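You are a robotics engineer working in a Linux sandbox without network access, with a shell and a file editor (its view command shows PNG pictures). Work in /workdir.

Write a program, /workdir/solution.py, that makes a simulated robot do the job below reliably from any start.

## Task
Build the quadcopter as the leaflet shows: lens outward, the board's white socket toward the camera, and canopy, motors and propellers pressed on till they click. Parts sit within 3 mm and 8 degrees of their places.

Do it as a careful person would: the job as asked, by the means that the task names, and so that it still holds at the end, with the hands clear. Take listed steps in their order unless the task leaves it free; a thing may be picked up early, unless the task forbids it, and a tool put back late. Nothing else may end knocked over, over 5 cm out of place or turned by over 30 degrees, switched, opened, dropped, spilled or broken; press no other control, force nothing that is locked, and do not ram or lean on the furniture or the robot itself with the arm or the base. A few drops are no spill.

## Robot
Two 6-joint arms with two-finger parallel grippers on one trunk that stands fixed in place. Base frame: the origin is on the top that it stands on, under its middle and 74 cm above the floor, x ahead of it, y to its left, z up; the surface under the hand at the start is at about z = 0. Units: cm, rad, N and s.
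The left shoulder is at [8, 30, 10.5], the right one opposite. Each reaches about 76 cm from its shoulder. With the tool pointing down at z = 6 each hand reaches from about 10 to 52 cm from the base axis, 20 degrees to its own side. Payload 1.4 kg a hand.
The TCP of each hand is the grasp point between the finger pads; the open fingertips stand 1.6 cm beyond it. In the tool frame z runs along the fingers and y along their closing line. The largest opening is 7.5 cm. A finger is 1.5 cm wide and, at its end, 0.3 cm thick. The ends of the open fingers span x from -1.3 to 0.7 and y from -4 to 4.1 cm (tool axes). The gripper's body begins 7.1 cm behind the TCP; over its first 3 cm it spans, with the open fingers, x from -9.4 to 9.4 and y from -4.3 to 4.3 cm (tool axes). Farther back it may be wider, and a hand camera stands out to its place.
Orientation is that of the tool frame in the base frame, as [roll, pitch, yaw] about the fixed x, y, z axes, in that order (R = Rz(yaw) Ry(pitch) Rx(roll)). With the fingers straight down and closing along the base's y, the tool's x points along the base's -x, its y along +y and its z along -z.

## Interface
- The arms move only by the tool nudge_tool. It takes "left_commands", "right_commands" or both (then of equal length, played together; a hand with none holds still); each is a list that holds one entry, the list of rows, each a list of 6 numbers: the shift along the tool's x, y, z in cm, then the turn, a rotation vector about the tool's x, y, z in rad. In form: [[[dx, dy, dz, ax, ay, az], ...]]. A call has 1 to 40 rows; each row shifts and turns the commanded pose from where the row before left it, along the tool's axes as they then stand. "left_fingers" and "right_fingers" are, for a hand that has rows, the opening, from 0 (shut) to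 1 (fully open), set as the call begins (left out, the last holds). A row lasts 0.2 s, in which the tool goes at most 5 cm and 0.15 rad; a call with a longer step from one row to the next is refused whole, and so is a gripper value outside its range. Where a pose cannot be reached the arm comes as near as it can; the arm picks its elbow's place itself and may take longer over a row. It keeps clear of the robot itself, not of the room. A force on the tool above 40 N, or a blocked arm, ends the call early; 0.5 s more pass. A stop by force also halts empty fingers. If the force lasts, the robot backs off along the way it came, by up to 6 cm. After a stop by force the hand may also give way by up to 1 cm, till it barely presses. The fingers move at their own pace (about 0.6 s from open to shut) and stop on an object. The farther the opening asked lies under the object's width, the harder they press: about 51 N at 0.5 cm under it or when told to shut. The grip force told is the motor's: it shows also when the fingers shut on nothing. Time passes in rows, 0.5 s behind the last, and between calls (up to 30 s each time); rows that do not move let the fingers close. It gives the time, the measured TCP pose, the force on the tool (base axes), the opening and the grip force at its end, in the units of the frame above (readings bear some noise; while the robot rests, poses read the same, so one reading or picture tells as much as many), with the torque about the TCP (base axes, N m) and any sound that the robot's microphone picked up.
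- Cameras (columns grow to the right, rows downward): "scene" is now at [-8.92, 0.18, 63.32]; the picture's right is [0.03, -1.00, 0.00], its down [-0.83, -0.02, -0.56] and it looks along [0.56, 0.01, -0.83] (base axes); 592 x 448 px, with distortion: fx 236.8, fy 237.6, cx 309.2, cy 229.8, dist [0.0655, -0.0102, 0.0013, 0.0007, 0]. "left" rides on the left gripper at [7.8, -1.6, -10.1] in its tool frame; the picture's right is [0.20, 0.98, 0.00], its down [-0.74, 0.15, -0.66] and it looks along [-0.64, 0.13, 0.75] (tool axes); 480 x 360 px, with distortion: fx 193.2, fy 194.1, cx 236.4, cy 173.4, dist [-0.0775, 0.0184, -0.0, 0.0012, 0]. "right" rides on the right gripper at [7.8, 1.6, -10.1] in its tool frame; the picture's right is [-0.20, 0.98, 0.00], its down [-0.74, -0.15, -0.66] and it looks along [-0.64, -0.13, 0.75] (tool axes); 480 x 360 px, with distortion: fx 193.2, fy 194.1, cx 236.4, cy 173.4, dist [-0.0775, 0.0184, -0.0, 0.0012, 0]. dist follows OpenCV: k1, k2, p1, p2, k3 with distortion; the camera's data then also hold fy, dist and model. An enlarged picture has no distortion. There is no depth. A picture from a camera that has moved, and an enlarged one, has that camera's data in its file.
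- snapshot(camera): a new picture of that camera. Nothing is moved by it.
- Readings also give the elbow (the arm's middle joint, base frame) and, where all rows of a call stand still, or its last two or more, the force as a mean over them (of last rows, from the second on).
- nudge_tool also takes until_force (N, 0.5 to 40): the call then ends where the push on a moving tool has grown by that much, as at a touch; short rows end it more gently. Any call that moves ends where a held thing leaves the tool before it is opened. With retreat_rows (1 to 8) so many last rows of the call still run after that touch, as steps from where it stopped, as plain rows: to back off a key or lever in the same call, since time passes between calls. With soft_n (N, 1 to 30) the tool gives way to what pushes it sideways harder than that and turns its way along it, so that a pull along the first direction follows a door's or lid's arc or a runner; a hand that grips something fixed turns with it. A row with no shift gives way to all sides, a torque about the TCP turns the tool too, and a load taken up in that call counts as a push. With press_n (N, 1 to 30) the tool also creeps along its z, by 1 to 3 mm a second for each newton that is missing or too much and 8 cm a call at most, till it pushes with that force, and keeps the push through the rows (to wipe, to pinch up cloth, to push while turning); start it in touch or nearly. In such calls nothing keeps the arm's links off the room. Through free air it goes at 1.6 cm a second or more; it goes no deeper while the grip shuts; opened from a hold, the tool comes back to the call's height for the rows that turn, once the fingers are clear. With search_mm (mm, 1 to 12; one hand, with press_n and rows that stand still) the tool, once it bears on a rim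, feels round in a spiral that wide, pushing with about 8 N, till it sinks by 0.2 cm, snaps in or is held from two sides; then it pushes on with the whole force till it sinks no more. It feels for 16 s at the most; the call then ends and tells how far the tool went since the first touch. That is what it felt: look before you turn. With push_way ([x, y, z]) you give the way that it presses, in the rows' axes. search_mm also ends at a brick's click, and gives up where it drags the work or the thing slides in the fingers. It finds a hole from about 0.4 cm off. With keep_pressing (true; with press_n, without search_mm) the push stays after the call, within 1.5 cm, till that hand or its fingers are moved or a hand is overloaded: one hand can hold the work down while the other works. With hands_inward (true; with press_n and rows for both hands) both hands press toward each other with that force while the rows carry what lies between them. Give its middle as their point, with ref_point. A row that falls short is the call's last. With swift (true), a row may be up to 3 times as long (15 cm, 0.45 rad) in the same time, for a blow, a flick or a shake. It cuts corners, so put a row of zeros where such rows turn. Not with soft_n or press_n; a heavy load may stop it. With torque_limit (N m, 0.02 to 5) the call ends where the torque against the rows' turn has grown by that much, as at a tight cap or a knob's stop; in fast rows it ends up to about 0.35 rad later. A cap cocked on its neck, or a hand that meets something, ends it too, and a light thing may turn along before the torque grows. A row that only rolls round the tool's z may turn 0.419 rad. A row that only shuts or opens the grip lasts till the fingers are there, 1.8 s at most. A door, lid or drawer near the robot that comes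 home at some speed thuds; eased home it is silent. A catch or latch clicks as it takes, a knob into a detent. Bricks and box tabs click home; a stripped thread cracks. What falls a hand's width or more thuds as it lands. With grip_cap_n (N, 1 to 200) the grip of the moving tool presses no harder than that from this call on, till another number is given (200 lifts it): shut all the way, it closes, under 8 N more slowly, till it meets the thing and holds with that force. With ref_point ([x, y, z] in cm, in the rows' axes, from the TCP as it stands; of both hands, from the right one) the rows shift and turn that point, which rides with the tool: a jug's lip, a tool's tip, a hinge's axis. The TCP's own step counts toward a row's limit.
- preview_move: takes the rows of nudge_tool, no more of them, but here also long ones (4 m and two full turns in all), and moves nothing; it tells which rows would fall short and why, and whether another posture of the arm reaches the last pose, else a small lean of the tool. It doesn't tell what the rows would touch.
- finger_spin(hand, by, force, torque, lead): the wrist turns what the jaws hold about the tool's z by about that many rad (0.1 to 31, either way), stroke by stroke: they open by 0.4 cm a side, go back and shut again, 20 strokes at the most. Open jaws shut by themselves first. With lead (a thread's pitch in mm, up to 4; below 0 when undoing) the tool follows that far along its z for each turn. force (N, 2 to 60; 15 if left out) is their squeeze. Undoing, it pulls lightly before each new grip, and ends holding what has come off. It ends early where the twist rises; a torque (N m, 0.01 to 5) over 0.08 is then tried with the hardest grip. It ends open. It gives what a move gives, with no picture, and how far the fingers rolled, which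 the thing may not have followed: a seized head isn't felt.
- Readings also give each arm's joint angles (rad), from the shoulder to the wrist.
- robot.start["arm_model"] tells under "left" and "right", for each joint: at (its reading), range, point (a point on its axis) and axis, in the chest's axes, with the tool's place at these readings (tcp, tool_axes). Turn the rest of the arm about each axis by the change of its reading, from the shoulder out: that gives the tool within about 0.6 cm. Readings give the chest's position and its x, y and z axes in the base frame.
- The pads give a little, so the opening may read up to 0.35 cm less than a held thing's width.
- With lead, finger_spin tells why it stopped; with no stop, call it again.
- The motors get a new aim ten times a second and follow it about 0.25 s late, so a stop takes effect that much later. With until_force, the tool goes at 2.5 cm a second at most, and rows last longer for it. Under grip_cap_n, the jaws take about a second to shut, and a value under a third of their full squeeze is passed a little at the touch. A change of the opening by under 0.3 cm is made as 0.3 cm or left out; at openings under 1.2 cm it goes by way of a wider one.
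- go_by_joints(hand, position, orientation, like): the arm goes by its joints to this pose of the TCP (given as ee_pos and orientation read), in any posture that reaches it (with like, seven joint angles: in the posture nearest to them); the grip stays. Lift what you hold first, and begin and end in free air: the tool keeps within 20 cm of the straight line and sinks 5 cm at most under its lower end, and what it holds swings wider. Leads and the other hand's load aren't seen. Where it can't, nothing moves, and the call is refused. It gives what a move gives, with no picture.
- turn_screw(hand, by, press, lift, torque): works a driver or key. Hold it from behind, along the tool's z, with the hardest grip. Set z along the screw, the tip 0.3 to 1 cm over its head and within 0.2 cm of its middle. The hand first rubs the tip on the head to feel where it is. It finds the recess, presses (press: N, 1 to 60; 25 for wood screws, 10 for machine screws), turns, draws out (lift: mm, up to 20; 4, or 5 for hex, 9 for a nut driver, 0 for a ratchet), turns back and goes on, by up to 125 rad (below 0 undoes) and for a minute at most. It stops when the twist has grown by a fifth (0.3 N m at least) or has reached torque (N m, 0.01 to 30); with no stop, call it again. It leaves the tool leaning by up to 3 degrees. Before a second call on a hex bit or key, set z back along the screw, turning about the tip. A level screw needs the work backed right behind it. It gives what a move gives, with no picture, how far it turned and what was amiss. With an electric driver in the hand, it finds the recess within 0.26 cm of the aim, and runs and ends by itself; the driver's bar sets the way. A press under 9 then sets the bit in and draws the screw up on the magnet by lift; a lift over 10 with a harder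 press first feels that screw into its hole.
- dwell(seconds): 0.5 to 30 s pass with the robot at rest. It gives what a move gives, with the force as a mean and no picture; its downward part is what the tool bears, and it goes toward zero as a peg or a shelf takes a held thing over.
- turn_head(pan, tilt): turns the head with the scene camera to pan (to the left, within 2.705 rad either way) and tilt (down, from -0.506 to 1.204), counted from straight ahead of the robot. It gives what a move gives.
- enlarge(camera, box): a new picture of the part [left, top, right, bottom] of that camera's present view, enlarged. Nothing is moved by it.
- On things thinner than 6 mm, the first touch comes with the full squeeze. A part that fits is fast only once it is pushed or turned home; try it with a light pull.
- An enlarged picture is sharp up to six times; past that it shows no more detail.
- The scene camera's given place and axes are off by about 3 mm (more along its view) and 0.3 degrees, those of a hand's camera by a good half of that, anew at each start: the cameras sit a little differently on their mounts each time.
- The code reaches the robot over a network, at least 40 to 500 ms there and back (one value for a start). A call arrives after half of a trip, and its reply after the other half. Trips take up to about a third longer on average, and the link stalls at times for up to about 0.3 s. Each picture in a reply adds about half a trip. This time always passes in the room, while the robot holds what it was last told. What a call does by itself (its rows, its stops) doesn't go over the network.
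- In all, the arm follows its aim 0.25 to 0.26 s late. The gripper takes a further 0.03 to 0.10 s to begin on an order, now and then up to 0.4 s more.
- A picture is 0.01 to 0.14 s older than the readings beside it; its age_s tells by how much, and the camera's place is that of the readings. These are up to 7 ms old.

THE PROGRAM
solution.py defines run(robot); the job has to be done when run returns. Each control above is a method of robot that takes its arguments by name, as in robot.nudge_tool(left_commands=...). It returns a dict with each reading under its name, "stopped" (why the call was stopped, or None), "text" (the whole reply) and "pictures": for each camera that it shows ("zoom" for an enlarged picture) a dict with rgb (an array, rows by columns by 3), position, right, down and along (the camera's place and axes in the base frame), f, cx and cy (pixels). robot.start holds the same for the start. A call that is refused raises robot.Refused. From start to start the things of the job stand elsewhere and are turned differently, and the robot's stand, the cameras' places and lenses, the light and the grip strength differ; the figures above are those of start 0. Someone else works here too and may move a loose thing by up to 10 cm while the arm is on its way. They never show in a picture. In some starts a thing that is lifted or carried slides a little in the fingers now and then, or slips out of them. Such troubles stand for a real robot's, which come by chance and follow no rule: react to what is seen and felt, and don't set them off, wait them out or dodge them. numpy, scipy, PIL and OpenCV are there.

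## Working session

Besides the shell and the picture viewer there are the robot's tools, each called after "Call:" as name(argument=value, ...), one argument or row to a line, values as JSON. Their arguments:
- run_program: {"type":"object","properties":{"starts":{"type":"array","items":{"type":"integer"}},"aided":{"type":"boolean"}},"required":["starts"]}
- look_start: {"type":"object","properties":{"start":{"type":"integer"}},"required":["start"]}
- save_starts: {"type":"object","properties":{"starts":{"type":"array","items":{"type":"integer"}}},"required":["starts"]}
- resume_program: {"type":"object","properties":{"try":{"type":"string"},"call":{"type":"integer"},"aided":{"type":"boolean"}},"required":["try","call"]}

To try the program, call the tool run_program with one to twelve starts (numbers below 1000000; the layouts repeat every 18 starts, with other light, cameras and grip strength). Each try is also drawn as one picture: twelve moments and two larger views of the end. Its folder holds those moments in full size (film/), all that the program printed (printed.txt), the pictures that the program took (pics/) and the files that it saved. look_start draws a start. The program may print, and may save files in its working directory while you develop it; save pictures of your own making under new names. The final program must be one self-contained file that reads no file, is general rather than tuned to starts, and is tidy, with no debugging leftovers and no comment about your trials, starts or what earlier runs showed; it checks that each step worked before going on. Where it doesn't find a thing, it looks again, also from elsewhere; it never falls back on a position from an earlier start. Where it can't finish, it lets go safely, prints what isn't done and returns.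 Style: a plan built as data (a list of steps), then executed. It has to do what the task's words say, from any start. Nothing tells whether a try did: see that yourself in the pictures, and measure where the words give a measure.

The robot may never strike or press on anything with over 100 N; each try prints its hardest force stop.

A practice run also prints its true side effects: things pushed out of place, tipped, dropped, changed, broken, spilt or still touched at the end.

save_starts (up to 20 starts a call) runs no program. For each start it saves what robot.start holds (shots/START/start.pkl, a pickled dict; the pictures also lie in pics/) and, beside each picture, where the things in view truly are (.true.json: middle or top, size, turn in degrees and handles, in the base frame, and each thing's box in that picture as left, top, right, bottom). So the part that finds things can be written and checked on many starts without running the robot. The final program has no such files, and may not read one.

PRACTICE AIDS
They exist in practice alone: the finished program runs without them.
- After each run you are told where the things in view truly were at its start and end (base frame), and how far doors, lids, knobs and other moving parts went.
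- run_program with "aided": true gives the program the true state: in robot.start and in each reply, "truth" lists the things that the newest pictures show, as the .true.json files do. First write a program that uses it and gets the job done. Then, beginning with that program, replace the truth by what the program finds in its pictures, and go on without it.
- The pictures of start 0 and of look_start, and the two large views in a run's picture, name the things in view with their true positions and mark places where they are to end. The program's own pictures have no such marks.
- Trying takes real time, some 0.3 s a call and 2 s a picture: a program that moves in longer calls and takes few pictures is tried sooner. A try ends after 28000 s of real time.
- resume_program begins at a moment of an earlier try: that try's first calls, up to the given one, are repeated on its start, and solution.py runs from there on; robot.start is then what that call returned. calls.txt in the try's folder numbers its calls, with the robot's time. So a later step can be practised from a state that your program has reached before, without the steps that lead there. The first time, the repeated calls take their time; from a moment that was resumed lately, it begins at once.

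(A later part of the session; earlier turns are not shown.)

```bash
cd /workdir; cat src/c_fitting.py src/d_arms.py
```

```text
# ---------------------------------------------------------------- pictures

def chroma(rgb):
    """Log ratios of red and of blue to green, and the log brightness."""
    log = np.log(np.asarray(rgb, np.float32) + 8)
    return log[..., 0] - log[..., 1], log[..., 2] - log[..., 1], log.max(-1)


def ramp(value, low, high):
    return np.clip((value - low) / (high - low), 0, 1)


def neutral(u, v, y):
    return ramp(u - v - 0.15 * ramp(y, 4.1, 3.7), 0.36, 0.2) * ramp(u, -0.35, -0.2) * ramp(v, 0.4, 0.25)


def shiny_orange(u, v, y):
    return ramp(y, 5.05, 5.25) * ramp(u + 0.4 * v, 0.1, 0.17) * ramp(v, -0.05, -0.15)


# How much a colour looks like each paint, from 0 to 1.
PAINTS = {
    "teal": lambda u, v, y: ramp(u, -0.25, -0.55) * ramp(v, -0.28, -0.14) * ramp(v, 0.5, 0.35),
    "green": lambda u, v, y: ramp(u, -0.2, -0.5) * ramp(v, -0.1, -0.22),
    "blue": lambda u, v, y: ramp(v + 0.15 * ramp(y, 5, 5.3), 0.27, 0.45),
    "yellow": lambda u, v, y: ramp(v, -0.75, -1.05) * ramp(u, 0.6, 0.45),
    "orange": lambda u, v, y: np.maximum(ramp(u, 0.45, 0.65) * ramp(v, -0.3, -0.5), shiny_orange(u, v, y)),
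    "red": lambda u, v, y: ramp(u, 0.3, 0.6) * ramp(u + v, 0.15, 0.4),
    "white": lambda u, v, y: neutral(u, v, y) * ramp(y, 4.2, 4.6),
    "grey": neutral,
    "black": lambda u, v, y: neutral(u, v, y) * ramp(y, 4.5, 4.1),
    "pine": lambda u, v, y: ramp(y - u - v, 5.15, 5.33) * ramp(v, -0.15, -0.3) * ramp(np.abs(u + 0.4 * v), 0.15, 0.1),
}


class Picture:
    """An undistorted picture with its camera's pose; `hidden` lists (shape, pose) of what rides with the camera."""

    def __init__(self, data, gain=1.0, hidden=()):
        self.rgb = np.asarray(data["rgb"], np.float32) * np.float32(gain)
        self.height, self.width = self.rgb.shape[:2]
        self.f, self.centre = float(data["f"]), np.array([data["cx"], data["cy"]], float) - 0.5
        left, _, right = np.linalg.svd(np.array([data["right"], data["down"], data["along"]], float).T)
        self.pose = pose(data["position"], left @ right)
        self.hidden = list(hidden)
        self.smooth = cv2.GaussianBlur(self.rgb, (0, 0), 0.9)
        self.chroma = chroma(self.smooth)
        self.maps = {}

    def paint(self, name, blur=0):
        if (name, blur) not in self.maps:
            self.maps[name, blur] = (cv2.GaussianBlur(self.paint(name), (0, 0), blur) if blur
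                                     else PAINTS[name](*self.chroma).astype(np.float32))
        return self.maps[name, blur]

    def project(self, points):
        local = apply(inv(self.pose), points)
        return local[..., :2] / np.maximum(local[..., 2:], 1e-3) * self.f + self.centre

    def rays(self, pixels):
        flat = (np.asarray(pixels, float) - self.centre) / self.f
        return unit(np.concatenate([flat, np.ones_like(flat[..., :1])], -1)) @ self.pose[:3, :3].T

    def on_level(self, pixels, height):
        rays = self.rays(pixels)
        return self.pose[:3, 3] + rays * ((height - self.pose[2, 3]) / np.minimum(rays[..., 2:], -1e-3))

    def inside(self, pixels, border=3):
        return ((pixels >= border) & (pixels <= np.array([self.width, self.height]) - 1 - border)).all(-1)

    def scale(self, point):
        """Pixels per cm at a point."""
        return self.f / max((point - self.pose[:3, 3]) @ self.pose[:3, 2], 1.0)

    def look_up(self, pixels, scene):
        """What the rays through pixels meet first: distance, index into scene, paint and normal."""
        rays, count = self.rays(pixels), len(pixels)
        depth, body = np.full(count, np.inf), np.full(count, -1)
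        paint, normal = np.full(count, "", "U8"), np.zeros((count, 3))
        for i, (shape, place) in enumerate(scene):
            d, solid, n = shape.cast(apply(inv(place), self.pose[:3, 3]), rays @ place[:3, :3])
            hit = d < depth
            depth[hit], body[hit], paint[hit] = d[hit], i, shape.paints[solid[hit]]
            normal[hit] = n[hit] @ place[:3, :3].T
        return depth, body, paint, normal


def sample(image, pixels):
    pixels = np.asarray(pixels, np.float32)
    return cv2.remap(image, pixels[..., 0], pixels[..., 1], cv2.INTER_LINEAR, borderMode=cv2.BORDER_REPLICATE)


# ---------------------------------------------------------------- fitting shapes to the edges in pictures

Outline = namedtuple("Outline", "points pixels normals inner outer weights")
Fit = namedtuple("Fit", "pose match seen spread")


def outline(picture, shape, place, others=(), count=500, border=3):
    """Points on the edges that a picture would show of a shape, with the paints on their two sides."""
    eye = apply(inv(place), picture.pose[:3, 3])
    facing = np.einsum("efk,ek->ef", shape.faces, eye - shape.ends.mean(1)) > 0
    edges = np.flatnonzero((facing[:, 0] != facing[:, 1]) | (facing.all(1) & shape.sharp))
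    ends = picture.project(apply(place, shape.ends[edges]))
    near = ((ends.max(1) > -40) & (ends.min(1) < np.array([picture.width, picture.height]) + 40)).all(1)
    lengths = np.minimum(np.linalg.norm(ends[:, 1] - ends[:, 0], axis=1), 2000) * near
    total = np.cumsum(lengths)
    marks = np.arange(1.0, total[-1], max(total[-1] / (2 * count), 2.0))
    index = np.searchsorted(total, marks)
    share = ((total[index] - marks) / lengths[index])[:, None]
    chosen = edges[index]
    points = apply(place, shape.ends[chosen, 0] * share + shape.ends[chosen, 1] * (1 - share))
    pixels = picture.project(points)
    normals = unit(ends[index, 1] - ends[index, 0])[:, ::-1] * (1, -1)
    outward = picture.project(points + 0.01 * shape.faces[chosen].sum(1) @ place[:3, :3].T) - pixels
    normals *= np.where((outward * normals).sum(1) < 0, -1, 1)[:, None]
    keep = picture.inside(pixels, border)
    points, pixels, normals, chosen = points[keep], pixels[keep], normals[keep], chosen[keep]

    scene = [(shape, place), *others, *picture.hidden]
    reach = np.linalg.norm(points - picture.pose[:3, 3], axis=1)
    offset = normals * (0.012 * picture.f / reach)[:, None]
    depth_in, body_in, inner, normal_in = picture.look_up(pixels - offset, scene)
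    depth_out, body_out, outer, normal_out = picture.look_up(pixels + offset, scene)
    keep = (body_in == 0) & (np.abs(depth_in - reach) < 0.25) & ((body_out <= 0) | (depth_out > reach))
    same = inner == outer
    flush = same & ((normal_in * normal_out).sum(1) > 0.9) & (np.abs(depth_out - reach) < 0.25)
    keep &= ~flush & (np.minimum(depth_out, depth_in) > reach - 0.25) & (outer != "finger")
    weights = np.where(same, 0.3, 1.0) * np.where(shape.faint[shape.owner[chosen]], 0.3, 1.0)
    return Outline(points[keep], pixels[keep], normals[keep], inner[keep], outer[keep], weights[keep])


def paint_step(picture, line, inside, outside, blur=0):
    """How well the paints at pixels inside and outside the outline's points differ as they should."""
    result = np.zeros(inside.shape[:2], np.float32)
    for inner, outer in set(zip(line.inner, line.outer)):
        rows = (line.inner == inner) & (line.outer == outer)
        signs = [(name, sign) for name, sign in ((inner, 1), (outer, -1)) if name in PAINTS and inner != outer]
        for name, sign in signs:
            image = picture.paint(name, blur)
            result[rows] += sign * (sample(image, inside[rows]) - sample(image, outside[rows])) / len(signs)
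    return result


def edge_candidates(picture, line, reach, keep=4):
    """The likeliest edges along each normal of an outline: their offsets in pixels and their strengths."""
    steps = np.arange(-reach - 2, reach + 3)
    along = line.pixels[:, None] + steps[:, None] * line.normals[:, None]
    side = 1.2 * line.normals[:, None, ::-1] * (1, -1)
    profile = sum(sample(picture.smooth, along + k * side) for k in (-1, 0, 1)) / 3
    slope = np.linalg.norm(profile[:, 2:] - profile[:, :-2], axis=2)
    before, middle, after = slope[:, :-2], slope[:, 1:-1], slope[:, 2:]
    spots, gap = along[:, 2:-2], 2.5 * line.normals[:, None]
    painted = np.isin(line.inner, list(PAINTS)) & (line.inner != line.outer)
    likely = np.where(painted[:, None], 0.08 + np.clip(paint_step(picture, line, spots - gap, spots + gap), 0, 1), 0.6)
    alike = sample(picture.paint("grey"), spots - gap) * sample(picture.paint("grey"), spots + gap)
    likely += 0.3 * alike * (np.isin(line.inner, ("grey", "black")) & (line.outer == ""))[:, None]  # as before the robot
    dimness = np.clip(np.sqrt(60 / (profile[:, 2:-2].mean(2) + 8)), 1, 2)
    strength = ramp(middle * dimness, 2, 14) * likely * ((middle >= before) & (middle > after) & picture.inside(spots))
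    peak = steps[2:-2] + np.clip(0.5 * (before - after) / np.minimum(before - 2 * middle + after, -1e-6), -0.5, 0.5)
    best = np.argsort(-strength, axis=1)[:, :keep]
    return np.take_along_axis(peak, best, 1), np.take_along_axis(strength, best, 1)


def slopes(picture, line, centre):
    """How far each point of an outline moves along its normal as the shape shifts and turns about centre."""
    local = apply(inv(picture.pose), line.points)
    push = np.c_[line.normals, -(line.normals * local[:, :2]).sum(1) / local[:, 2]] * (picture.f / local[:, 2:])
    push = push @ picture.pose[:3, :3].T
    return np.c_[push, np.cross(line.points - centre, push)]


def fit_edges(pictures, shape, start, doubt, others=(), reaches=(12, 5, 3), expected=None, count=500):
    """Moves a shape till its edges lie on those in the pictures. doubt: the spread (6) round the expected pose."""
    place, expected = start, start if expected is None else expected
    prior = np.diag(1 / np.square(doubt)) if np.ndim(doubt) == 1 else np.linalg.inv(doubt)
    for reach in reaches:
        lines = [(p, line) for p in pictures if len((line := outline(p, shape, place, others, count)).points)]
        if not lines:
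            return Fit(place, 0.0, 0, np.linalg.inv(prior))
        found = [edge_candidates(p, line, reach) for p, line in lines]
        offsets, strengths = np.vstack([f[0] for f in found]), np.vstack([f[1] for f in found])
        jacobian = np.vstack([slopes(p, line, place[:3, 3]) for p, line in lines])
        weights = np.concatenate([line.weights for _, line in lines])
        trust = weights * min(1.0, 60 / weights.sum())
        drift, step = step_between(expected, place), np.zeros(6)
        for width in np.geomspace(reach / 1.5, max(reach / 6, 0.9), 8).repeat(2):
            votes = strengths * np.exp(-0.5 * ((offsets - (jacobian @ step)[:, None]) / width) ** 2)
            support = votes.sum(1)
            aim = (votes * offsets).sum(1) / (support + 1e-9)
            pull = trust * support / (support + 0.15) / max(width / 1.5, 0.7) ** 2
            information = jacobian.T @ (jacobian * pull[:, None]) + prior
            step = np.linalg.solve(information, jacobian.T @ (pull * aim) - prior @ drift)
        place = stepped(place, step)
    match = float(weights @ np.minimum(2 * support, 1) / weights.sum())
    return Fit(place, match, float(weights.sum()), np.linalg.inv(information))


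def slide_onto(picture, shape, start, span, others=()):
    """Shifts a shape across the view, by up to span cm, to where its paints show best. Gives the pose and a score."""
    middle = apply(start, shape.middle)
    scale = picture.scale(middle)
    line = outline(picture, shape, start, others, count=200, border=-span * scale)
    rows = np.flatnonzero(np.isin(line.inner, list(PAINTS)) & (line.inner != line.outer))
    if len(rows) < 8:
        return start, 0.0
    line = Outline(*(field[rows] for field in line))
    pitch = max(0.12 * scale, span * scale / 16, 1.5)
    ticks = np.arange(-round(span * scale / pitch), round(span * scale / pitch) + 1) * pitch
    shifts = np.stack(np.meshgrid(ticks, ticks), -1).reshape(-1, 2)
    spots, gap = line.pixels[:, None] + shifts, 1.2 * pitch * line.normals[:, None]
    steps = paint_step(picture, line, spots - gap, spots + gap, max(round(pitch / 2), 1)) * picture.inside(spots)
    scores = line.weights @ steps / line.weights.sum()
    best = np.argmax(scores * (1 - 0.15 * (shifts ** 2).sum(1) / (span * scale) ** 2))
    eye = picture.pose[:3, 3]
    moved = eye + picture.rays(picture.project(middle) + shifts[best]) * norm(middle - eye)
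    return pose(moved - middle) @ start, float(scores[best])
# ---------------------------------------------------------------- the arms

class Trouble(Exception):
    """A step did not go as it should."""


SIDES = {"left": 1, "right": -1}
LOWEST = np.array([-2.58, -1.536, 0.45, -1.536, 0.035, -2.059])
HIGHEST = np.array([2.58, 2.059, 3.054, 1.536, 3.107, 2.059])
UPPER_ARM, FOREARM, WRIST = np.array([0, 0, 26.4]), np.array([24.5, 0, 6.0]), np.array([7.4, 0, 0])
HAND, HAND_AXES = np.array([4.4, 0, 16.63]), rot_y(PI / 2)
MOUNTS = {"left": pose((7.78, -1.6, -10.11), rot((-0.5992, -0.4879, 1.3039))),
          "right": pose((7.78, 1.6, -10.11), rot((-0.5135, -0.633, 1.69)))}
SLACK = np.array([0.011, 0.008, 0.01, 0.02, 0.02, 0.03])  # more than the play and the sticking of each joint
PARKED = np.array([0, -0.55, 1.5, 1.35, PI / 2, 0])  # folded high, out of the scene camera's way
STILL = [0.0] * 6
FIRST_DOUBT = np.diag(np.square([0.04] * 6 + [0.4, 0.4, 0.1]))


def down(yaw):
    """Fingers straight down, the hand's camera on the side opposite to yaw."""
    return rot_z(yaw) @ np.diag([-1.0, 1, -1])


def shoulder(sign):
    return np.array([6, 30 * sign, 10.5])


def forward(sign, joints):
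    turn = rot_z(-sign * joints[0])
    place = shoulder(sign) + 2 * turn[:, 0]
    for angle, link in ((joints[1], UPPER_ARM), (joints[2] - PI / 2, FOREARM), (joints[3], WRIST)):
        turn = turn @ rot_y(angle)
        place = place + turn @ link
    turn = turn @ rot_z(sign * (joints[4] - PI / 2)) @ rot_x(-sign * joints[5]) @ HAND_AXES
    return pose(place + turn @ HAND, turn)


def inverse(sign, tool):
    """The joints for a tool pose, elbow up. Out of reach, the elbow comes out straight and so beyond its limit."""
    wrist = tool[:3, 3] - tool[:3, :3] @ HAND - shoulder(sign)
    yaw = np.arctan2(wrist[1], wrist[0])
    hand = rot_z(-yaw) @ tool[:3, :3] @ HAND_AXES.T
    swing, pitch = np.arcsin(np.clip(hand[1, 0], -1, 1)), wrap(np.arctan2(-hand[2, 0], hand[0, 0]) - PI / 2) + PI / 2
    rest = rot_z(-swing) @ rot_y(-pitch) @ hand
    out, up = np.hypot(wrist[0], wrist[1]) - 2 - WRIST[0] * np.cos(pitch), wrist[2] + WRIST[0] * np.sin(pitch)
    upper, fore = UPPER_ARM[2], np.hypot(FOREARM[0], FOREARM[2])
    bend = np.arccos(np.clip((out ** 2 + up ** 2 - upper ** 2 - fore ** 2) / (2 * upper * fore), -1, 1))
    lift = np.arctan2(out, up) - np.arctan2(fore * np.sin(bend), upper + fore * np.cos(bend))
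    elbow = bend + np.arctan2(FOREARM[2], FOREARM[0])
    return np.array([-sign * yaw, lift, elbow, pitch - lift - elbow + PI / 2, sign * swing + PI / 2,
                     -sign * np.arctan2(rest[2, 1], rest[1, 1])])


def room(joints):
    """How far the joints are from their nearest limit."""
    return float(min((joints - LOWEST).min(), (HIGHEST - joints).min()))


def body_gap(sign, joints, points, enough):
    """How near points that ride with the tool come to the robot's body or the same upper arm, if nearer than enough."""
    cloud, turn = apply(forward(sign, joints), points), rot_z(-sign * joints[0])
    local = apply(inv(pose(shoulder(sign) + 2 * turn[:, 0], turn @ rot_y(joints[1]))), cloud)
    local[:, 2] -= np.clip(local[:, 2], 0, UPPER_ARM[2])
    return KEEP_OUT.distance(cloud, min(np.linalg.norm(local, axis=1).min() - 4.6, enough))


def raw_pixels(lens, camera, points):
    """Where points show in a camera's own, distorted view."""
    local = apply(inv(camera), points)
    flat = local[..., :2] / np.maximum(local[..., 2:], 1.0)
    square = np.minimum((flat ** 2).sum(-1, keepdims=True), 3.0)
    return flat * (1 + lens["dist"][0] * square + lens["dist"][1] * square ** 2) * lens["f"] + (lens["cx"], lens["cy"])


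def zoom_box(lens, camera, point, field):
    """The part of a camera's view, at most six times smaller than all of it, that spans field cm round a point."""
    whole = np.array(lens["rgb"].shape[1::-1])
    size = whole * np.clip(field * lens["f"] / max(apply(inv(camera), point)[2], 1.0) / whole[1], 1 / 6, 1)
    corner = np.clip(raw_pixels(lens, camera, point) - size / 2, 0, whole - size)
    return [int(round(v)) for v in (*corner, *(corner + size))]


def tile_boxes(lens, corners, zoom):
    """Parts of a camera's view, zoom times smaller than all of it, that together cover some pixels."""
    whole = np.array(lens["rgb"].shape[1::-1])
    size = whole // zoom
    first, last = np.clip(np.min(corners, 0), 0, whole - size), np.clip(np.max(corners, 0), size, whole)
    counts = np.maximum(np.ceil((last - first - 6) / (size - 6)), 1).astype(int)
    xs, ys = (np.linspace(*row).astype(int) for row in zip(first, last - size, counts))
    return [[int(v) for v in (x, y, x + size[0], y + size[1])] for y in ys for x in xs]


class Arm:
    """One arm. Its poses are true ones: the errors of its joint readings are learnt from what its camera sees."""

    def __init__(self, robot, side, lens):
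        self.robot, self.side, self.sign, self.lens = robot, side, SIDES[side], lens
        self.reply, self.mount = robot.start, MOUNTS[side]
        self.errors, self.doubt = np.zeros(9), FIRST_DOUBT.copy()  # of the six joints, and of the shoulder's place
        self.load, self.grip, self.held_width = None, None, 0  # the part that it holds, its pose in the tool, its width
        self.source = None  # where the tool stood when it took the part
        self.heard, self.declined = "", []  # sounds, and poses that the robot will not go to

    @property
    def width(self):
        return float(self.reply[self.side + "_width"])

    @property
    def force(self):
        return np.array(self.reply[self.side + "_wrist_force"], float)

    @property
    def joints(self):
        turn = Rotation.from_euler("xyz", self.reply[self.side + "_orientation"]).as_matrix()
        return inverse(self.sign, pose(self.reply[self.side + "_ee_pos"], turn))

    @property
    def tool(self):
        return self.tool_at(self.joints)

    def tool_at(self, joints, errors=None):
        errors = self.errors if errors is None else errors
        return pose(errors[6:]) @ forward(self.sign, joints + errors[:6])

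    def joints_for(self, tool):
        return inverse(self.sign, pose(-self.errors[6:]) @ tool) - self.errors[:6]

    def learn(self, seen, true, noise):
        """Corrects the errors, given where a thing was seen just now and where it truly is."""
        joints, in_hand = self.joints, inv(self.tool) @ seen
        self.doubt[:6, :6] += np.eye(6) * 0.001 ** 2
        errors = self.errors
        for _ in range(2):
            here = self.tool_at(joints, errors) @ in_hand
            slope = np.array([step_between(here, self.tool_at(joints, errors + 1e-4 * unit_step) @ in_hand)
                              for unit_step in np.eye(9)]).T / 1e-4
            gain = self.doubt @ slope.T @ np.linalg.inv(slope @ self.doubt @ slope.T + np.diag(np.square(noise)))
            errors = self.errors + gain @ (step_between(here, true) + slope @ (errors - self.errors))
        self.errors, self.doubt = errors, self.doubt - gain @ slope @ self.doubt

    @property
    def fingers(self):
        return finger_shape(round(self.width, 2)), self.tool

    def enlarged(self, part_of_view):
        reply = self.robot.enlarge(camera=self.side, box=part_of_view)
        self.heard += str(reply.get("heard", ""))
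        right, lower, along, position = (self.tool @ self.mount)[:3].T
        return dict(reply["pictures"]["zoom"], right=right, down=lower, along=along, position=position)

    def look(self, point, field):
        return Picture(self.enlarged(zoom_box(self.lens, self.tool @ self.mount, point, field)), hidden=[self.fingers])

    def send(self, rows, opening=None, **options):
        if opening is not None:
            options[self.side + "_fingers"] = float(np.clip(opening / 7.5, 0, 1))
        try:
            self.reply = self.robot.nudge_tool(**{self.side + "_commands": [rows]}, **options)
        except self.robot.Refused as refusal:
            raise Trouble(f"a move was refused: {refusal}") from refusal
        self.heard += str(self.reply.get("heard", ""))
        return self.reply["stopped"]

    def rows_through(self, track):
        rows, here = [], forward(self.sign, self.joints)
        for joints in track:
            there = forward(self.sign, joints)
            step = inv(here) @ there
            rows.append([float(v) for v in (*step[:3, 3], *rotvec(step[:3, :3]))])
            here = there
        return rows

    def follow(self, track, **options):
        rows = self.rows_through(track)
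        for first in range(0, len(rows), 40):
            if stopped := self.send(rows[first:first + 40], **options):
                raise Trouble(f"the {self.side} arm was stopped: {stopped}")
            miss = step_between(self.tool, self.tool_at(track[first:first + 40][-1]))
            if any("out of reach" in key for key in self.reply) and norm(miss * (1, 1, 1, 10, 10, 10)) > 1:
                self.declined.append(self.tool_at(track[-1]))
                raise Trouble(f"the {self.side} arm fell short")

    def would_follow(self, track):
        """Asks the robot whether it would go all along a track."""
        rows = self.rows_through(track[::-(len(track) // 40 + 1)][::-1])
        return "fall short" not in self.robot.preview_move(**{self.side + "_commands": [rows]})["text"]

    def line(self, start, goal, pace):
        """Joints along a straight way between two poses."""
        step = step_between(start, goal)
        count = int(max(norm(step[:3]) / pace, norm(step[3:]) / 0.1)) + 1
        track = [self.joints_for(stepped(start, step * k / count)) for k in range(1, count + 1)]
        if min(room(joints) for joints in track) < -0.15:
            raise Trouble(f"the {self.side} arm cannot reach that far")
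        return track

    def arc(self, start, goal, pace):
        """Joints along an even turn of all joints."""
        marks = [forward(self.sign, joints) for joints in np.linspace(start, goal, 7)]
        steps = [step_between(a, b) for a, b in zip(marks, marks[1:])]
        count = int(6 * max(max(norm(s[:3]) / pace, norm(s[3:]) / 0.13) for s in steps)) + 1
        return list(np.linspace(start, goal, count + 1)[1:])

    def glide(self, goal, pace=1.5, **options):
        self.follow(self.line(self.tool, goal, pace), **options)

    def rise(self, height, pace=1.5, **options):
        self.glide(raised(self.tool, height), pace, **options)

    def come_down(self, goal, height):
        """Comes to a pose from above with each joint always from the same side, so that it stops repeatably."""
        top = raised(goal, height)
        above = self.joints_for(top)
        swing = self.joints_for(goal) - above
        side = np.where(np.abs(swing) > 0.1 * SLACK, np.sign(swing), 1)
        aside = above - side * np.maximum(SLACK - np.abs(swing), 0)
        start = self.tool
        lifted = raised(start, max(top[2, 3] - start[2, 3], 0))
        self.follow(self.line(start, lifted, 1.5) + self.arc(self.joints_for(lifted), aside, 1.5) + [aside, above]
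                    + self.line(top, goal, 0.31))

    def open(self, opening):
        self.send([STILL] * 2, opening, grip_cap_n=200)

    def shut(self, force):
        self.send([STILL] * 5, 0, grip_cap_n=force)
```

```bash
cd /workdir; cat src/e_planning.py
```

```text
# ---------------------------------------------------------------- things, and ways to take and move them

class Thing:
    """Something on the bench. A part that is built in has a seat: its pose in the frame."""

    def __init__(self, kind, place, shape=None):
        self.kind, self.place, self.shape, self.seat = kind, place, shape or SHAPES[kind], None

    @property
    def middle(self):
        return apply(self.place, self.shape.middle)

    @property
    def body(self):
        return self.shape, self.place


# holds: the tool's turn in the part, the point between the pads, the part's width there, and a cost.
# turns: how many turns about z leave the part the same. foot: half the size of what goes into the seat.
# Heights over the seat: proud, where it rests before it clicks; mouth, where it meets the rim; clear, where it is free.
Kind = namedtuple("Kind", "holds turns foot proud mouth clear")
ACROSS_X, ACROSS_Y, ACROSS_Z = down(PI / 2), down(0), rot_x(PI / 2)
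PROPELLER = Kind([(rot_z(yaw) @ ACROSS_Y, (0, 0, 0.85), 1.5, 4 * abs(yaw)) for yaw in (0, -0.35, 0.35)]
                 + [(ACROSS_Z, (0, 0.25, 0.55), 1.1, 5)], 2, (0.25, 0.25), 0.13, 0.8, 1.9)
KINDS = {
    "battery": Kind([(ACROSS_X, (0, -0.4, 1.15), 2.5, 0), (ACROSS_Y, (0, 0, 1.3), 5.5, 3)],
                    2, (1.25, 2.75), 0, 0.5, 3.0),
    "board": Kind([(ACROSS_X, (0, 0, 1.0), 1.78, 0), (ACROSS_Y, (0, 0, 1.0), 1.58, 0.2)], 1, (1.85, 1.85), 0, 0.55, 1.7),
    "canopy": Kind([(ACROSS_X, (0, 0, 1.3), 5.0, 0)], 4, (2.2, 2.2), 0.13, 0.38, 2.3),
    "camera": Kind([(ACROSS_X, (0, 0, 1.75), 1.9, 0), (ACROSS_X, (0, 0, 1.3), 1.9, 0.5), (ACROSS_Y, (0, -0.5, 1.5), 2.6, 9)],
                   1, (0.95, 0.8), 0, 0.82, 1.9),
    "motor": Kind([(ACROSS_Y, (0, 0, 1.8), 1.8, 0), (ACROSS_Y, (0, 0, 1.2), 1.8, 0.3), (ACROSS_Z, (0, 0, 1.5), 3.0, 3)],
                  24, (0.7, 0.7), 0.13, 0.84, 2.0),
    "orange": PROPELLER, "blue": PROPELLER}
PROPELLERS = ("orange", "blue")
PAD = np.array([0.03, 0, 1.05])  # the middle of the pads' round ends, in the tool's axes
HOVER, GAP_TO_TAKE, GAP_TO_LEAVE = 4.0, 0.5, 0.35

Grasp = namedtuple("Grasp", "tool width cost")
Move = namedtuple("Move", "cost arm grasp start end rest")  # the part's poses when taken, let go and at rest


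@lru_cache(maxsize=None)
def grasps_of(kind):
    return [Grasp(pose(point, turn @ rot_z(roll) @ rot_y(lean)) @ pose(-PAD), width, cost)
            for turn, point, width, cost in KINDS[kind].holds
            for roll in ((0, PI) if KINDS[kind].turns == 1 or turn is ACROSS_Z else (0,))
            for lean in np.radians(np.arange(-180, 180, 6))]


def twins(kind, place):
    turns = KINDS[kind].turns
    return [place @ pose(turn=rot_z(2 * PI * k / turns)) for k in range(turns)]


def lattice(xs, ys, zs, pitch):
    axes = [np.linspace(a, b, int((b - a) / pitch) + 2) for a, b in (xs, ys, zs)]
    points = np.stack(np.meshgrid(*axes), -1).reshape(-1, 3)
    return points[((points == points.min(0)) | (points == points.max(0))).any(1)]


@lru_cache(maxsize=64)
def hand_points(sign, opening):
    """Points all over a hand, in the tool's axes."""
    cuts = np.array(FINGER_CUTS)[::-1]
    levels = np.r_[np.arange(1.6, -1.5, -0.3), np.arange(-2, -6.1, -1.0)]
    front, rear, pad, back = (np.interp(levels, cuts[:, 0], column) for column in cuts.T[1:])
    fingers = [np.c_[front + share * (rear - front), s * (opening / 2 + y), levels]
               for s in (-1, 1) for y in (pad, back) for share in (0, 0.5, 1)]
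    return np.vstack(fingers + [lattice((-9.4, 0.7), both(4.3), (-10.1, -7.1), 1.6),
                                lattice((-8, -0.8), both(3.6), (-27, -10.1), 4),
                                lattice((6.5, 10.2), (-1.6 * sign - 2, -1.6 * sign + 2), (-13, -9.3), 2)])


def distance_to(points, things, enough):
    ranges = cdist(np.reshape([thing.middle for thing in things], (-1, 3)), points)
    for thing, far in zip(things, ranges):
        if (near := far < thing.shape.radius + enough).any():
            enough = thing.shape.distance(apply(inv(thing.place), points[near]), enough)
    return enough


def clearance(points, things, enough):
    """How near points come to the bench or a thing on it, if nearer than enough."""
    return distance_to(points, things, min(enough, float(points[:, 2].min())))


def lean_of(tool):
    return PI - tilt_of(tool)


def levelled(turn):
    """A part's attitude, set right so that the axis that is nearest to upright stands upright."""
    axis = np.argmax(np.abs(turn[2]))
    return turn_onto(turn[:, axis] * np.sign(turn[2, axis]), UP) @ turn


def laid(shape, turn, x, y):
    """The pose of a shape that lies on the bench with its middle over x, y."""
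    corners = (shape.corners - shape.middle) @ turn.T
    return pose((x, y, -corners[:, 2].min()), turn) @ pose(-shape.middle)


def grounded(part, place, things):
    """A part's pose, raised or lowered onto what it lies on: a single camera is unsure of heights."""
    points = apply(place, part.shape.corners)
    above, lift = points.mean(0) + 1000 * UP, -points[:, 2].min()
    for thing in things:
        if thing.kind in ("frame", "plank", "rest") or thing.seat is not None:
            depth = thing.shape.cast(apply(inv(thing.place), above), unit(points - above) @ thing.place[:3, :3])[0]
            lift = max(lift, (np.linalg.norm(points - above, axis=1) - depth).max())
    return raised(place, lift)


def is_upright(place):
    return tilt_of(place) < 0.7


def fence(things):
    """Walls round the things on the bench: the hands keep inside them, as nothing is known of what lies beyond."""
    middles = np.array([thing.middle for thing in things])
    far = max(thing.middle[0] + (7 if thing.kind == "leaflet" else 12) for thing in things)
    right, left = min(middles[:, 1].min() - 15, -43), max(middles[:, 1].max() + 15, 43)
    xs, ys = (-40, 110), both(110)
    return Shape([Solid(box(x, y, (0, 90)), "wall") for x, y in (((far, 110), ys), (xs, (-110, right)), (xs, (left, 110)))])


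def lifted(arm, joints, height, inward):
    """Joints for the same tool turn at a height at least, and as much nearer to the shoulder as that needs."""
    tool, wanted = arm.tool_at(joints), min(room(joints) - 0.01, 0.08)
    home = np.r_[(shoulder(arm.sign) - apply(tool, -HAND))[:2], 0]
    ways = np.minimum(np.r_[np.arange(inward, inward + 30, 1.5), -2, -4, -6, -9], max(norm(home) - 14, 0))
    options = [arm.joints_for(pose(way * unit(home) + max(height - tool[2, 3], 0) * UP) @ tool) for way in ways]
    best = max(options, key=lambda option: min(room(option), wanted))
    return np.clip(best, LOWEST + wanted, HIGHEST - wanted)


def routes(arm, end, things, pace):
    """Tracks of joints through free air, for the hand and what it holds, the lowest first."""
    points = hand_points(arm.sign, round(arm.width, 1))
    if arm.load:
        points = np.vstack([points, apply(arm.grip, arm.load.shape.outer)])
    things = [thing for thing in things if thing is not arm.load]

    def free(joints):
        cloud = apply(arm.tool_at(joints), points)
        return min(distance_to(cloud, things, 2.0), cloud[:, 2].min() - 1.8, body_gap(arm.sign, joints, points, 2) + 0.7)

    start, tried = arm.joints, set()
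    first, last = free(start) - 0.2, free(end) - 0.2
    for margin, inward, height in itertools.product((1.7, 0.7), (0, 6, 14, -6), (0, 7, 9.5, 13, 18, 26)):
        marks = [start, lifted(arm, start, height, inward), lifted(arm, end, height, inward), end]
        legs, key = list(zip(marks, marks[1:])), (margin, *np.round(marks, 2).ravel())
        if key not in tried and all(free(joints) > min(needed, margin) for leg, needed in zip(legs, (first, margin, last))
                                    for joints in arm.arc(*leg, 1.2)):
            yield [joints for a, b in legs if norm(a - b) > 1e-4 for joints in arm.arc(a, b, pace)] or [end]
        tried.add(key)


def reach_cost(arm, tool, lean_price, rolled=False):
    """What speaks against working at a pose as far as the arm alone goes; infinite where it cannot."""
    if tool[2, 2] > -0.45 or not rolled and (tool[2, 2] > -0.7 or abs(tool[2, 1]) > 0.42):
        return np.inf
    if min(arm.sign * tool[1, 3], arm.sign * apply(tool, -HAND)[1]) < -19:  # the other arm is parked there
        return np.inf
    if any(norm((tool - other)[:3, 3]) < 5 and norm((tool - other)[:3, :3]) < 0.4 for other in arm.declined):
        return np.inf
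    spare = min(room(arm.joints_for(tool)), room(arm.joints_for(raised(tool, HOVER))) + 0.03)
    if spare < 0.05:
        return np.inf
    return (lean_price * lean_of(tool) ** 2 + (0 if rolled else 12) * tool[2, 1] ** 2 + 6 * max(0.25 - spare, 0)
            + norm(tool[:2, 3] - shoulder(arm.sign)[:2]) / 50)


def crowding_cost(arm, tool, width, gap, things, wanted, least=0.1):
    """What speaks against a pose as far as the things round the hand go; infinite where one is nearer than least."""
    shut, opened = (hand_points(arm.sign, round(min(w, 7.5), 1)) for w in (width, width + 2 * gap))
    tips = np.tile(shut[:, 2] > -1.5, 5)
    points = np.vstack([apply(tool, shut)] + [apply(raised(tool, height), opened) for height in (0, 1, 2.2, HOVER)])
    far = clearance(points[~tips], things, 1.5)
    near = clearance(points[tips], things, wanted) if far > 0.3 + 2 * least else -np.inf
    if near <= least:
        return np.inf
    body = min(body_gap(arm.sign, arm.joints_for(raised(tool, height)), opened, 2.5) for height in (0, HOVER))
    return 3 * (1 - near / wanted) + 2 * (1.5 - far) + 0.7 * (2.5 - body) ** 2 if body > least - 1.6 else np.inf


def cheapest(options, further_cost, limit=np.inf, enough=8):
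    """The best of some (cost, ...) once a further cost, dear to work out, is added; None if there is none."""
    best = None
    for option in sorted(options, key=cost_of):
        if option[0] >= limit or not enough:
            break
        total = option[0] + further_cost(*option[1:])
        enough -= total < np.inf
        if total < limit:
            limit, best = total, (total, *option[1:])
    return best


def cost_of(option):
    return option[0] if option else np.inf


class Planner:
    """Finds the next move that brings a part nearer to its seat: into it, or to a free spot."""

    def __init__(self, arms, part, seat, things, failed=()):
        self.arms, self.part, self.seat, self.failed = arms, part, seat, failed
        self.things = [thing for thing in things if thing is not part]
        self.grasps, self.prospects = grasps_of(part.kind), {}
        self.rolls = part.kind in PROPELLERS  # is turned about its blades by a roll of the hand, not by its lean
        self.seatings = [(found[0] + self.grasp_cost(arm, grasp), arm, grasp, found[1])
                         for arm in arms for grasp in self.grasps if lean_of(grasp.tool) < 0.6 and grasp.cost < 5
                         if (found := self.best_twin(arm, grasp, seat, GAP_TO_LEAVE, 0.3, 8.0))]

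    def next_move(self):
        place = self.part.place
        if not is_upright(place):
            return self.set_down(place, turning=True) or self.set_down(place)
        move = self.direct(place)
        return self.set_down(place, limit=cost_of(move) - 2.5) or move

    def grasp_cost(self, arm, grasp):
        """A grasp costs more the more it is like those that have failed."""
        gaps = [norm(step_between(move.grasp.tool, grasp.tool)[3:]) for move in self.failed if move.arm is arm]
        return grasp.cost + sum(0.5 + 1.5 * np.exp(-(gap / 0.2) ** 2) for gap in gaps)

    def best_twin(self, arm, grasp, place, gap, wanted, lean_price):
        def crowding(twin):
            return crowding_cost(arm, twin @ grasp.tool, grasp.width, gap, self.things, wanted)

        return cheapest([(reach_cost(arm, twin @ grasp.tool, lean_price), twin)
                         for twin in twins(self.part.kind, place)], crowding)

    def taking(self, arm, grasp, place):
        return self.best_twin(arm, grasp, place, GAP_TO_TAKE, 0.8, 1.0)

    def direct(self, place):
        best = cheapest(self.seatings, lambda arm, grasp, seat: cost_of(self.taking(arm, grasp, place)), enough=30)
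        if not best:
            return None
        cost, arm, grasp, seat = best
        return Move(cost, arm, grasp, self.taking(arm, grasp, place)[1], seat, None)

    def spots(self):
        """Free places on the bench between the arms, the roomiest and nearest first."""
        radius = np.linalg.norm(self.part.shape.corners[:, :2], axis=1).max()
        rated = []
        for x, y in itertools.product(np.arange(14, 46, 2.0), np.arange(-34, 35, 2.0)):
            free = distance_to(np.array([[x, y, 0.5], [x, y, 1.4]]), self.things, radius + 5) - radius
            way = norm(self.part.middle[:2] - (x, y)) + norm(self.seat[:2, 3] - (x, y))
            rated.append((way / 40 + 0.5 * (5 - free) if free > 1.5 else np.inf, x, y))
        chosen = []
        for cost, x, y in sorted(rated):
            if cost < np.inf and all(np.hypot(x - a, y - b) > 5 for _, a, b in chosen):
                chosen.append((cost, x, y))
        return chosen

    def attitudes(self, grasp, start, turning):
        """(cost, attitude when let go, attitude at rest). A part that is let go at a slant settles on its face."""
        turn = levelled(start[:3, :3])
        if not turning:
            return [(0.0, turn, turn)]
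        if self.rolls:
            axis, slants, steepest = turn[:, 0], (0.52, 0.6), -0.45
        else:
            axis, slants, steepest = turn @ grasp.tool[:3, 1], (0.1, 0.2, 0.3, 0.4), -0.7
        senses = [s for s in (-1, 1) if (rot(s * PI / 2 * axis) @ turn)[2, 2] > turn[2, 2] + 0.5]
        options = [(12 * slant ** 2, rot(s * (PI / 2 - slant) * axis) @ turn, rot(s * PI / 2 * axis) @ turn)
                   for s in senses for slant in slants]
        return [option for option in options if (option[1] @ grasp.tool[:3, :3])[2, 2] < steepest]

    def takings(self, place, turning):
        grasps = [grasp for grasp in self.grasps if not turning or self.rolls or abs(grasp.tool[2, 1]) < 0.5]
        return sorted(((found[0] + self.grasp_cost(arm, grasp) + slant_cost, arm, grasp, found[1], turn, rest)
                       for arm in self.arms for grasp in grasps if (found := self.taking(arm, grasp, place))
                       for slant_cost, turn, rest in self.attitudes(grasp, found[1], turning)), key=cost_of)

    def prospect(self, rest):
        """What the next move from a pose of rest would cost."""
        key = min(tuple(twin.round(1).ravel()) for twin in twins(self.part.kind, rest))
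        if key not in self.prospects:
            self.prospects[key] = (cost_of(self.direct(rest)) if is_upright(rest)
                                   else min(map(cost_of, self.takings(rest, True)), default=np.inf))
        return self.prospects[key]

    def set_down(self, place, turning=False, limit=np.inf):
        """The best move to a free spot, with or without a quarter turn toward upright, if it costs under limit."""
        def landing(arm, grasp, start, end, rest):
            cost = crowding_cost(arm, end @ grasp.tool, grasp.width, GAP_TO_LEAVE, self.things, 0.5)
            return cost if cost == np.inf else cost + min(self.prospect(rest), 20 if turning else np.inf)

        if limit < 7:
            return None
        takings, rolled, best, finds = self.takings(place, turning), turning and self.rolls, None, 0
        takings = [option for arm in self.arms for option in [o for o in takings if o[1] is arm][:8]]
        for spot_cost, x, y in self.spots():
            options = []
            for (cost, arm, grasp, start, turn, rest), yaw in itertools.product(takings, np.arange(12) * PI / 6):
                end = raised(laid(self.part.shape, rot_z(yaw) @ turn, x, y), 0.5 * rolled)
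                options.append((cost + spot_cost + reach_cost(arm, end @ grasp.tool, 1.0, rolled),
                                arm, grasp, start, end, laid(self.part.shape, rot_z(yaw) @ rest, x, y)))
            if found := cheapest(options, landing, limit):
                best, limit = Move(*found), found[0]
            finds += limit < 22 + takings[0][0] if takings else 5
            if finds == 5:
                break
        return best

    def put_away(self, arm):
        """The best move to a free spot for the part as an arm holds it now."""
        def landing(end):
            return crowding_cost(arm, end @ grasp.tool, grasp.width, GAP_TO_LEAVE, self.things, 0.5, -0.5)

        grasp, turn = Grasp(inv(arm.grip), arm.held_width, 0), levelled((arm.tool @ arm.grip)[:3, :3])
        ends = [(cost, laid(self.part.shape, rot_z(yaw) @ turn, x, y))
                for cost, x, y in self.spots() for yaw in np.arange(12) * PI / 6]
        best = cheapest([(cost + reach_cost(arm, end @ grasp.tool, 1.0), end) for cost, end in ends], landing)
        return best and Move(best[0], arm, grasp, self.part.place, best[1], best[1])
```

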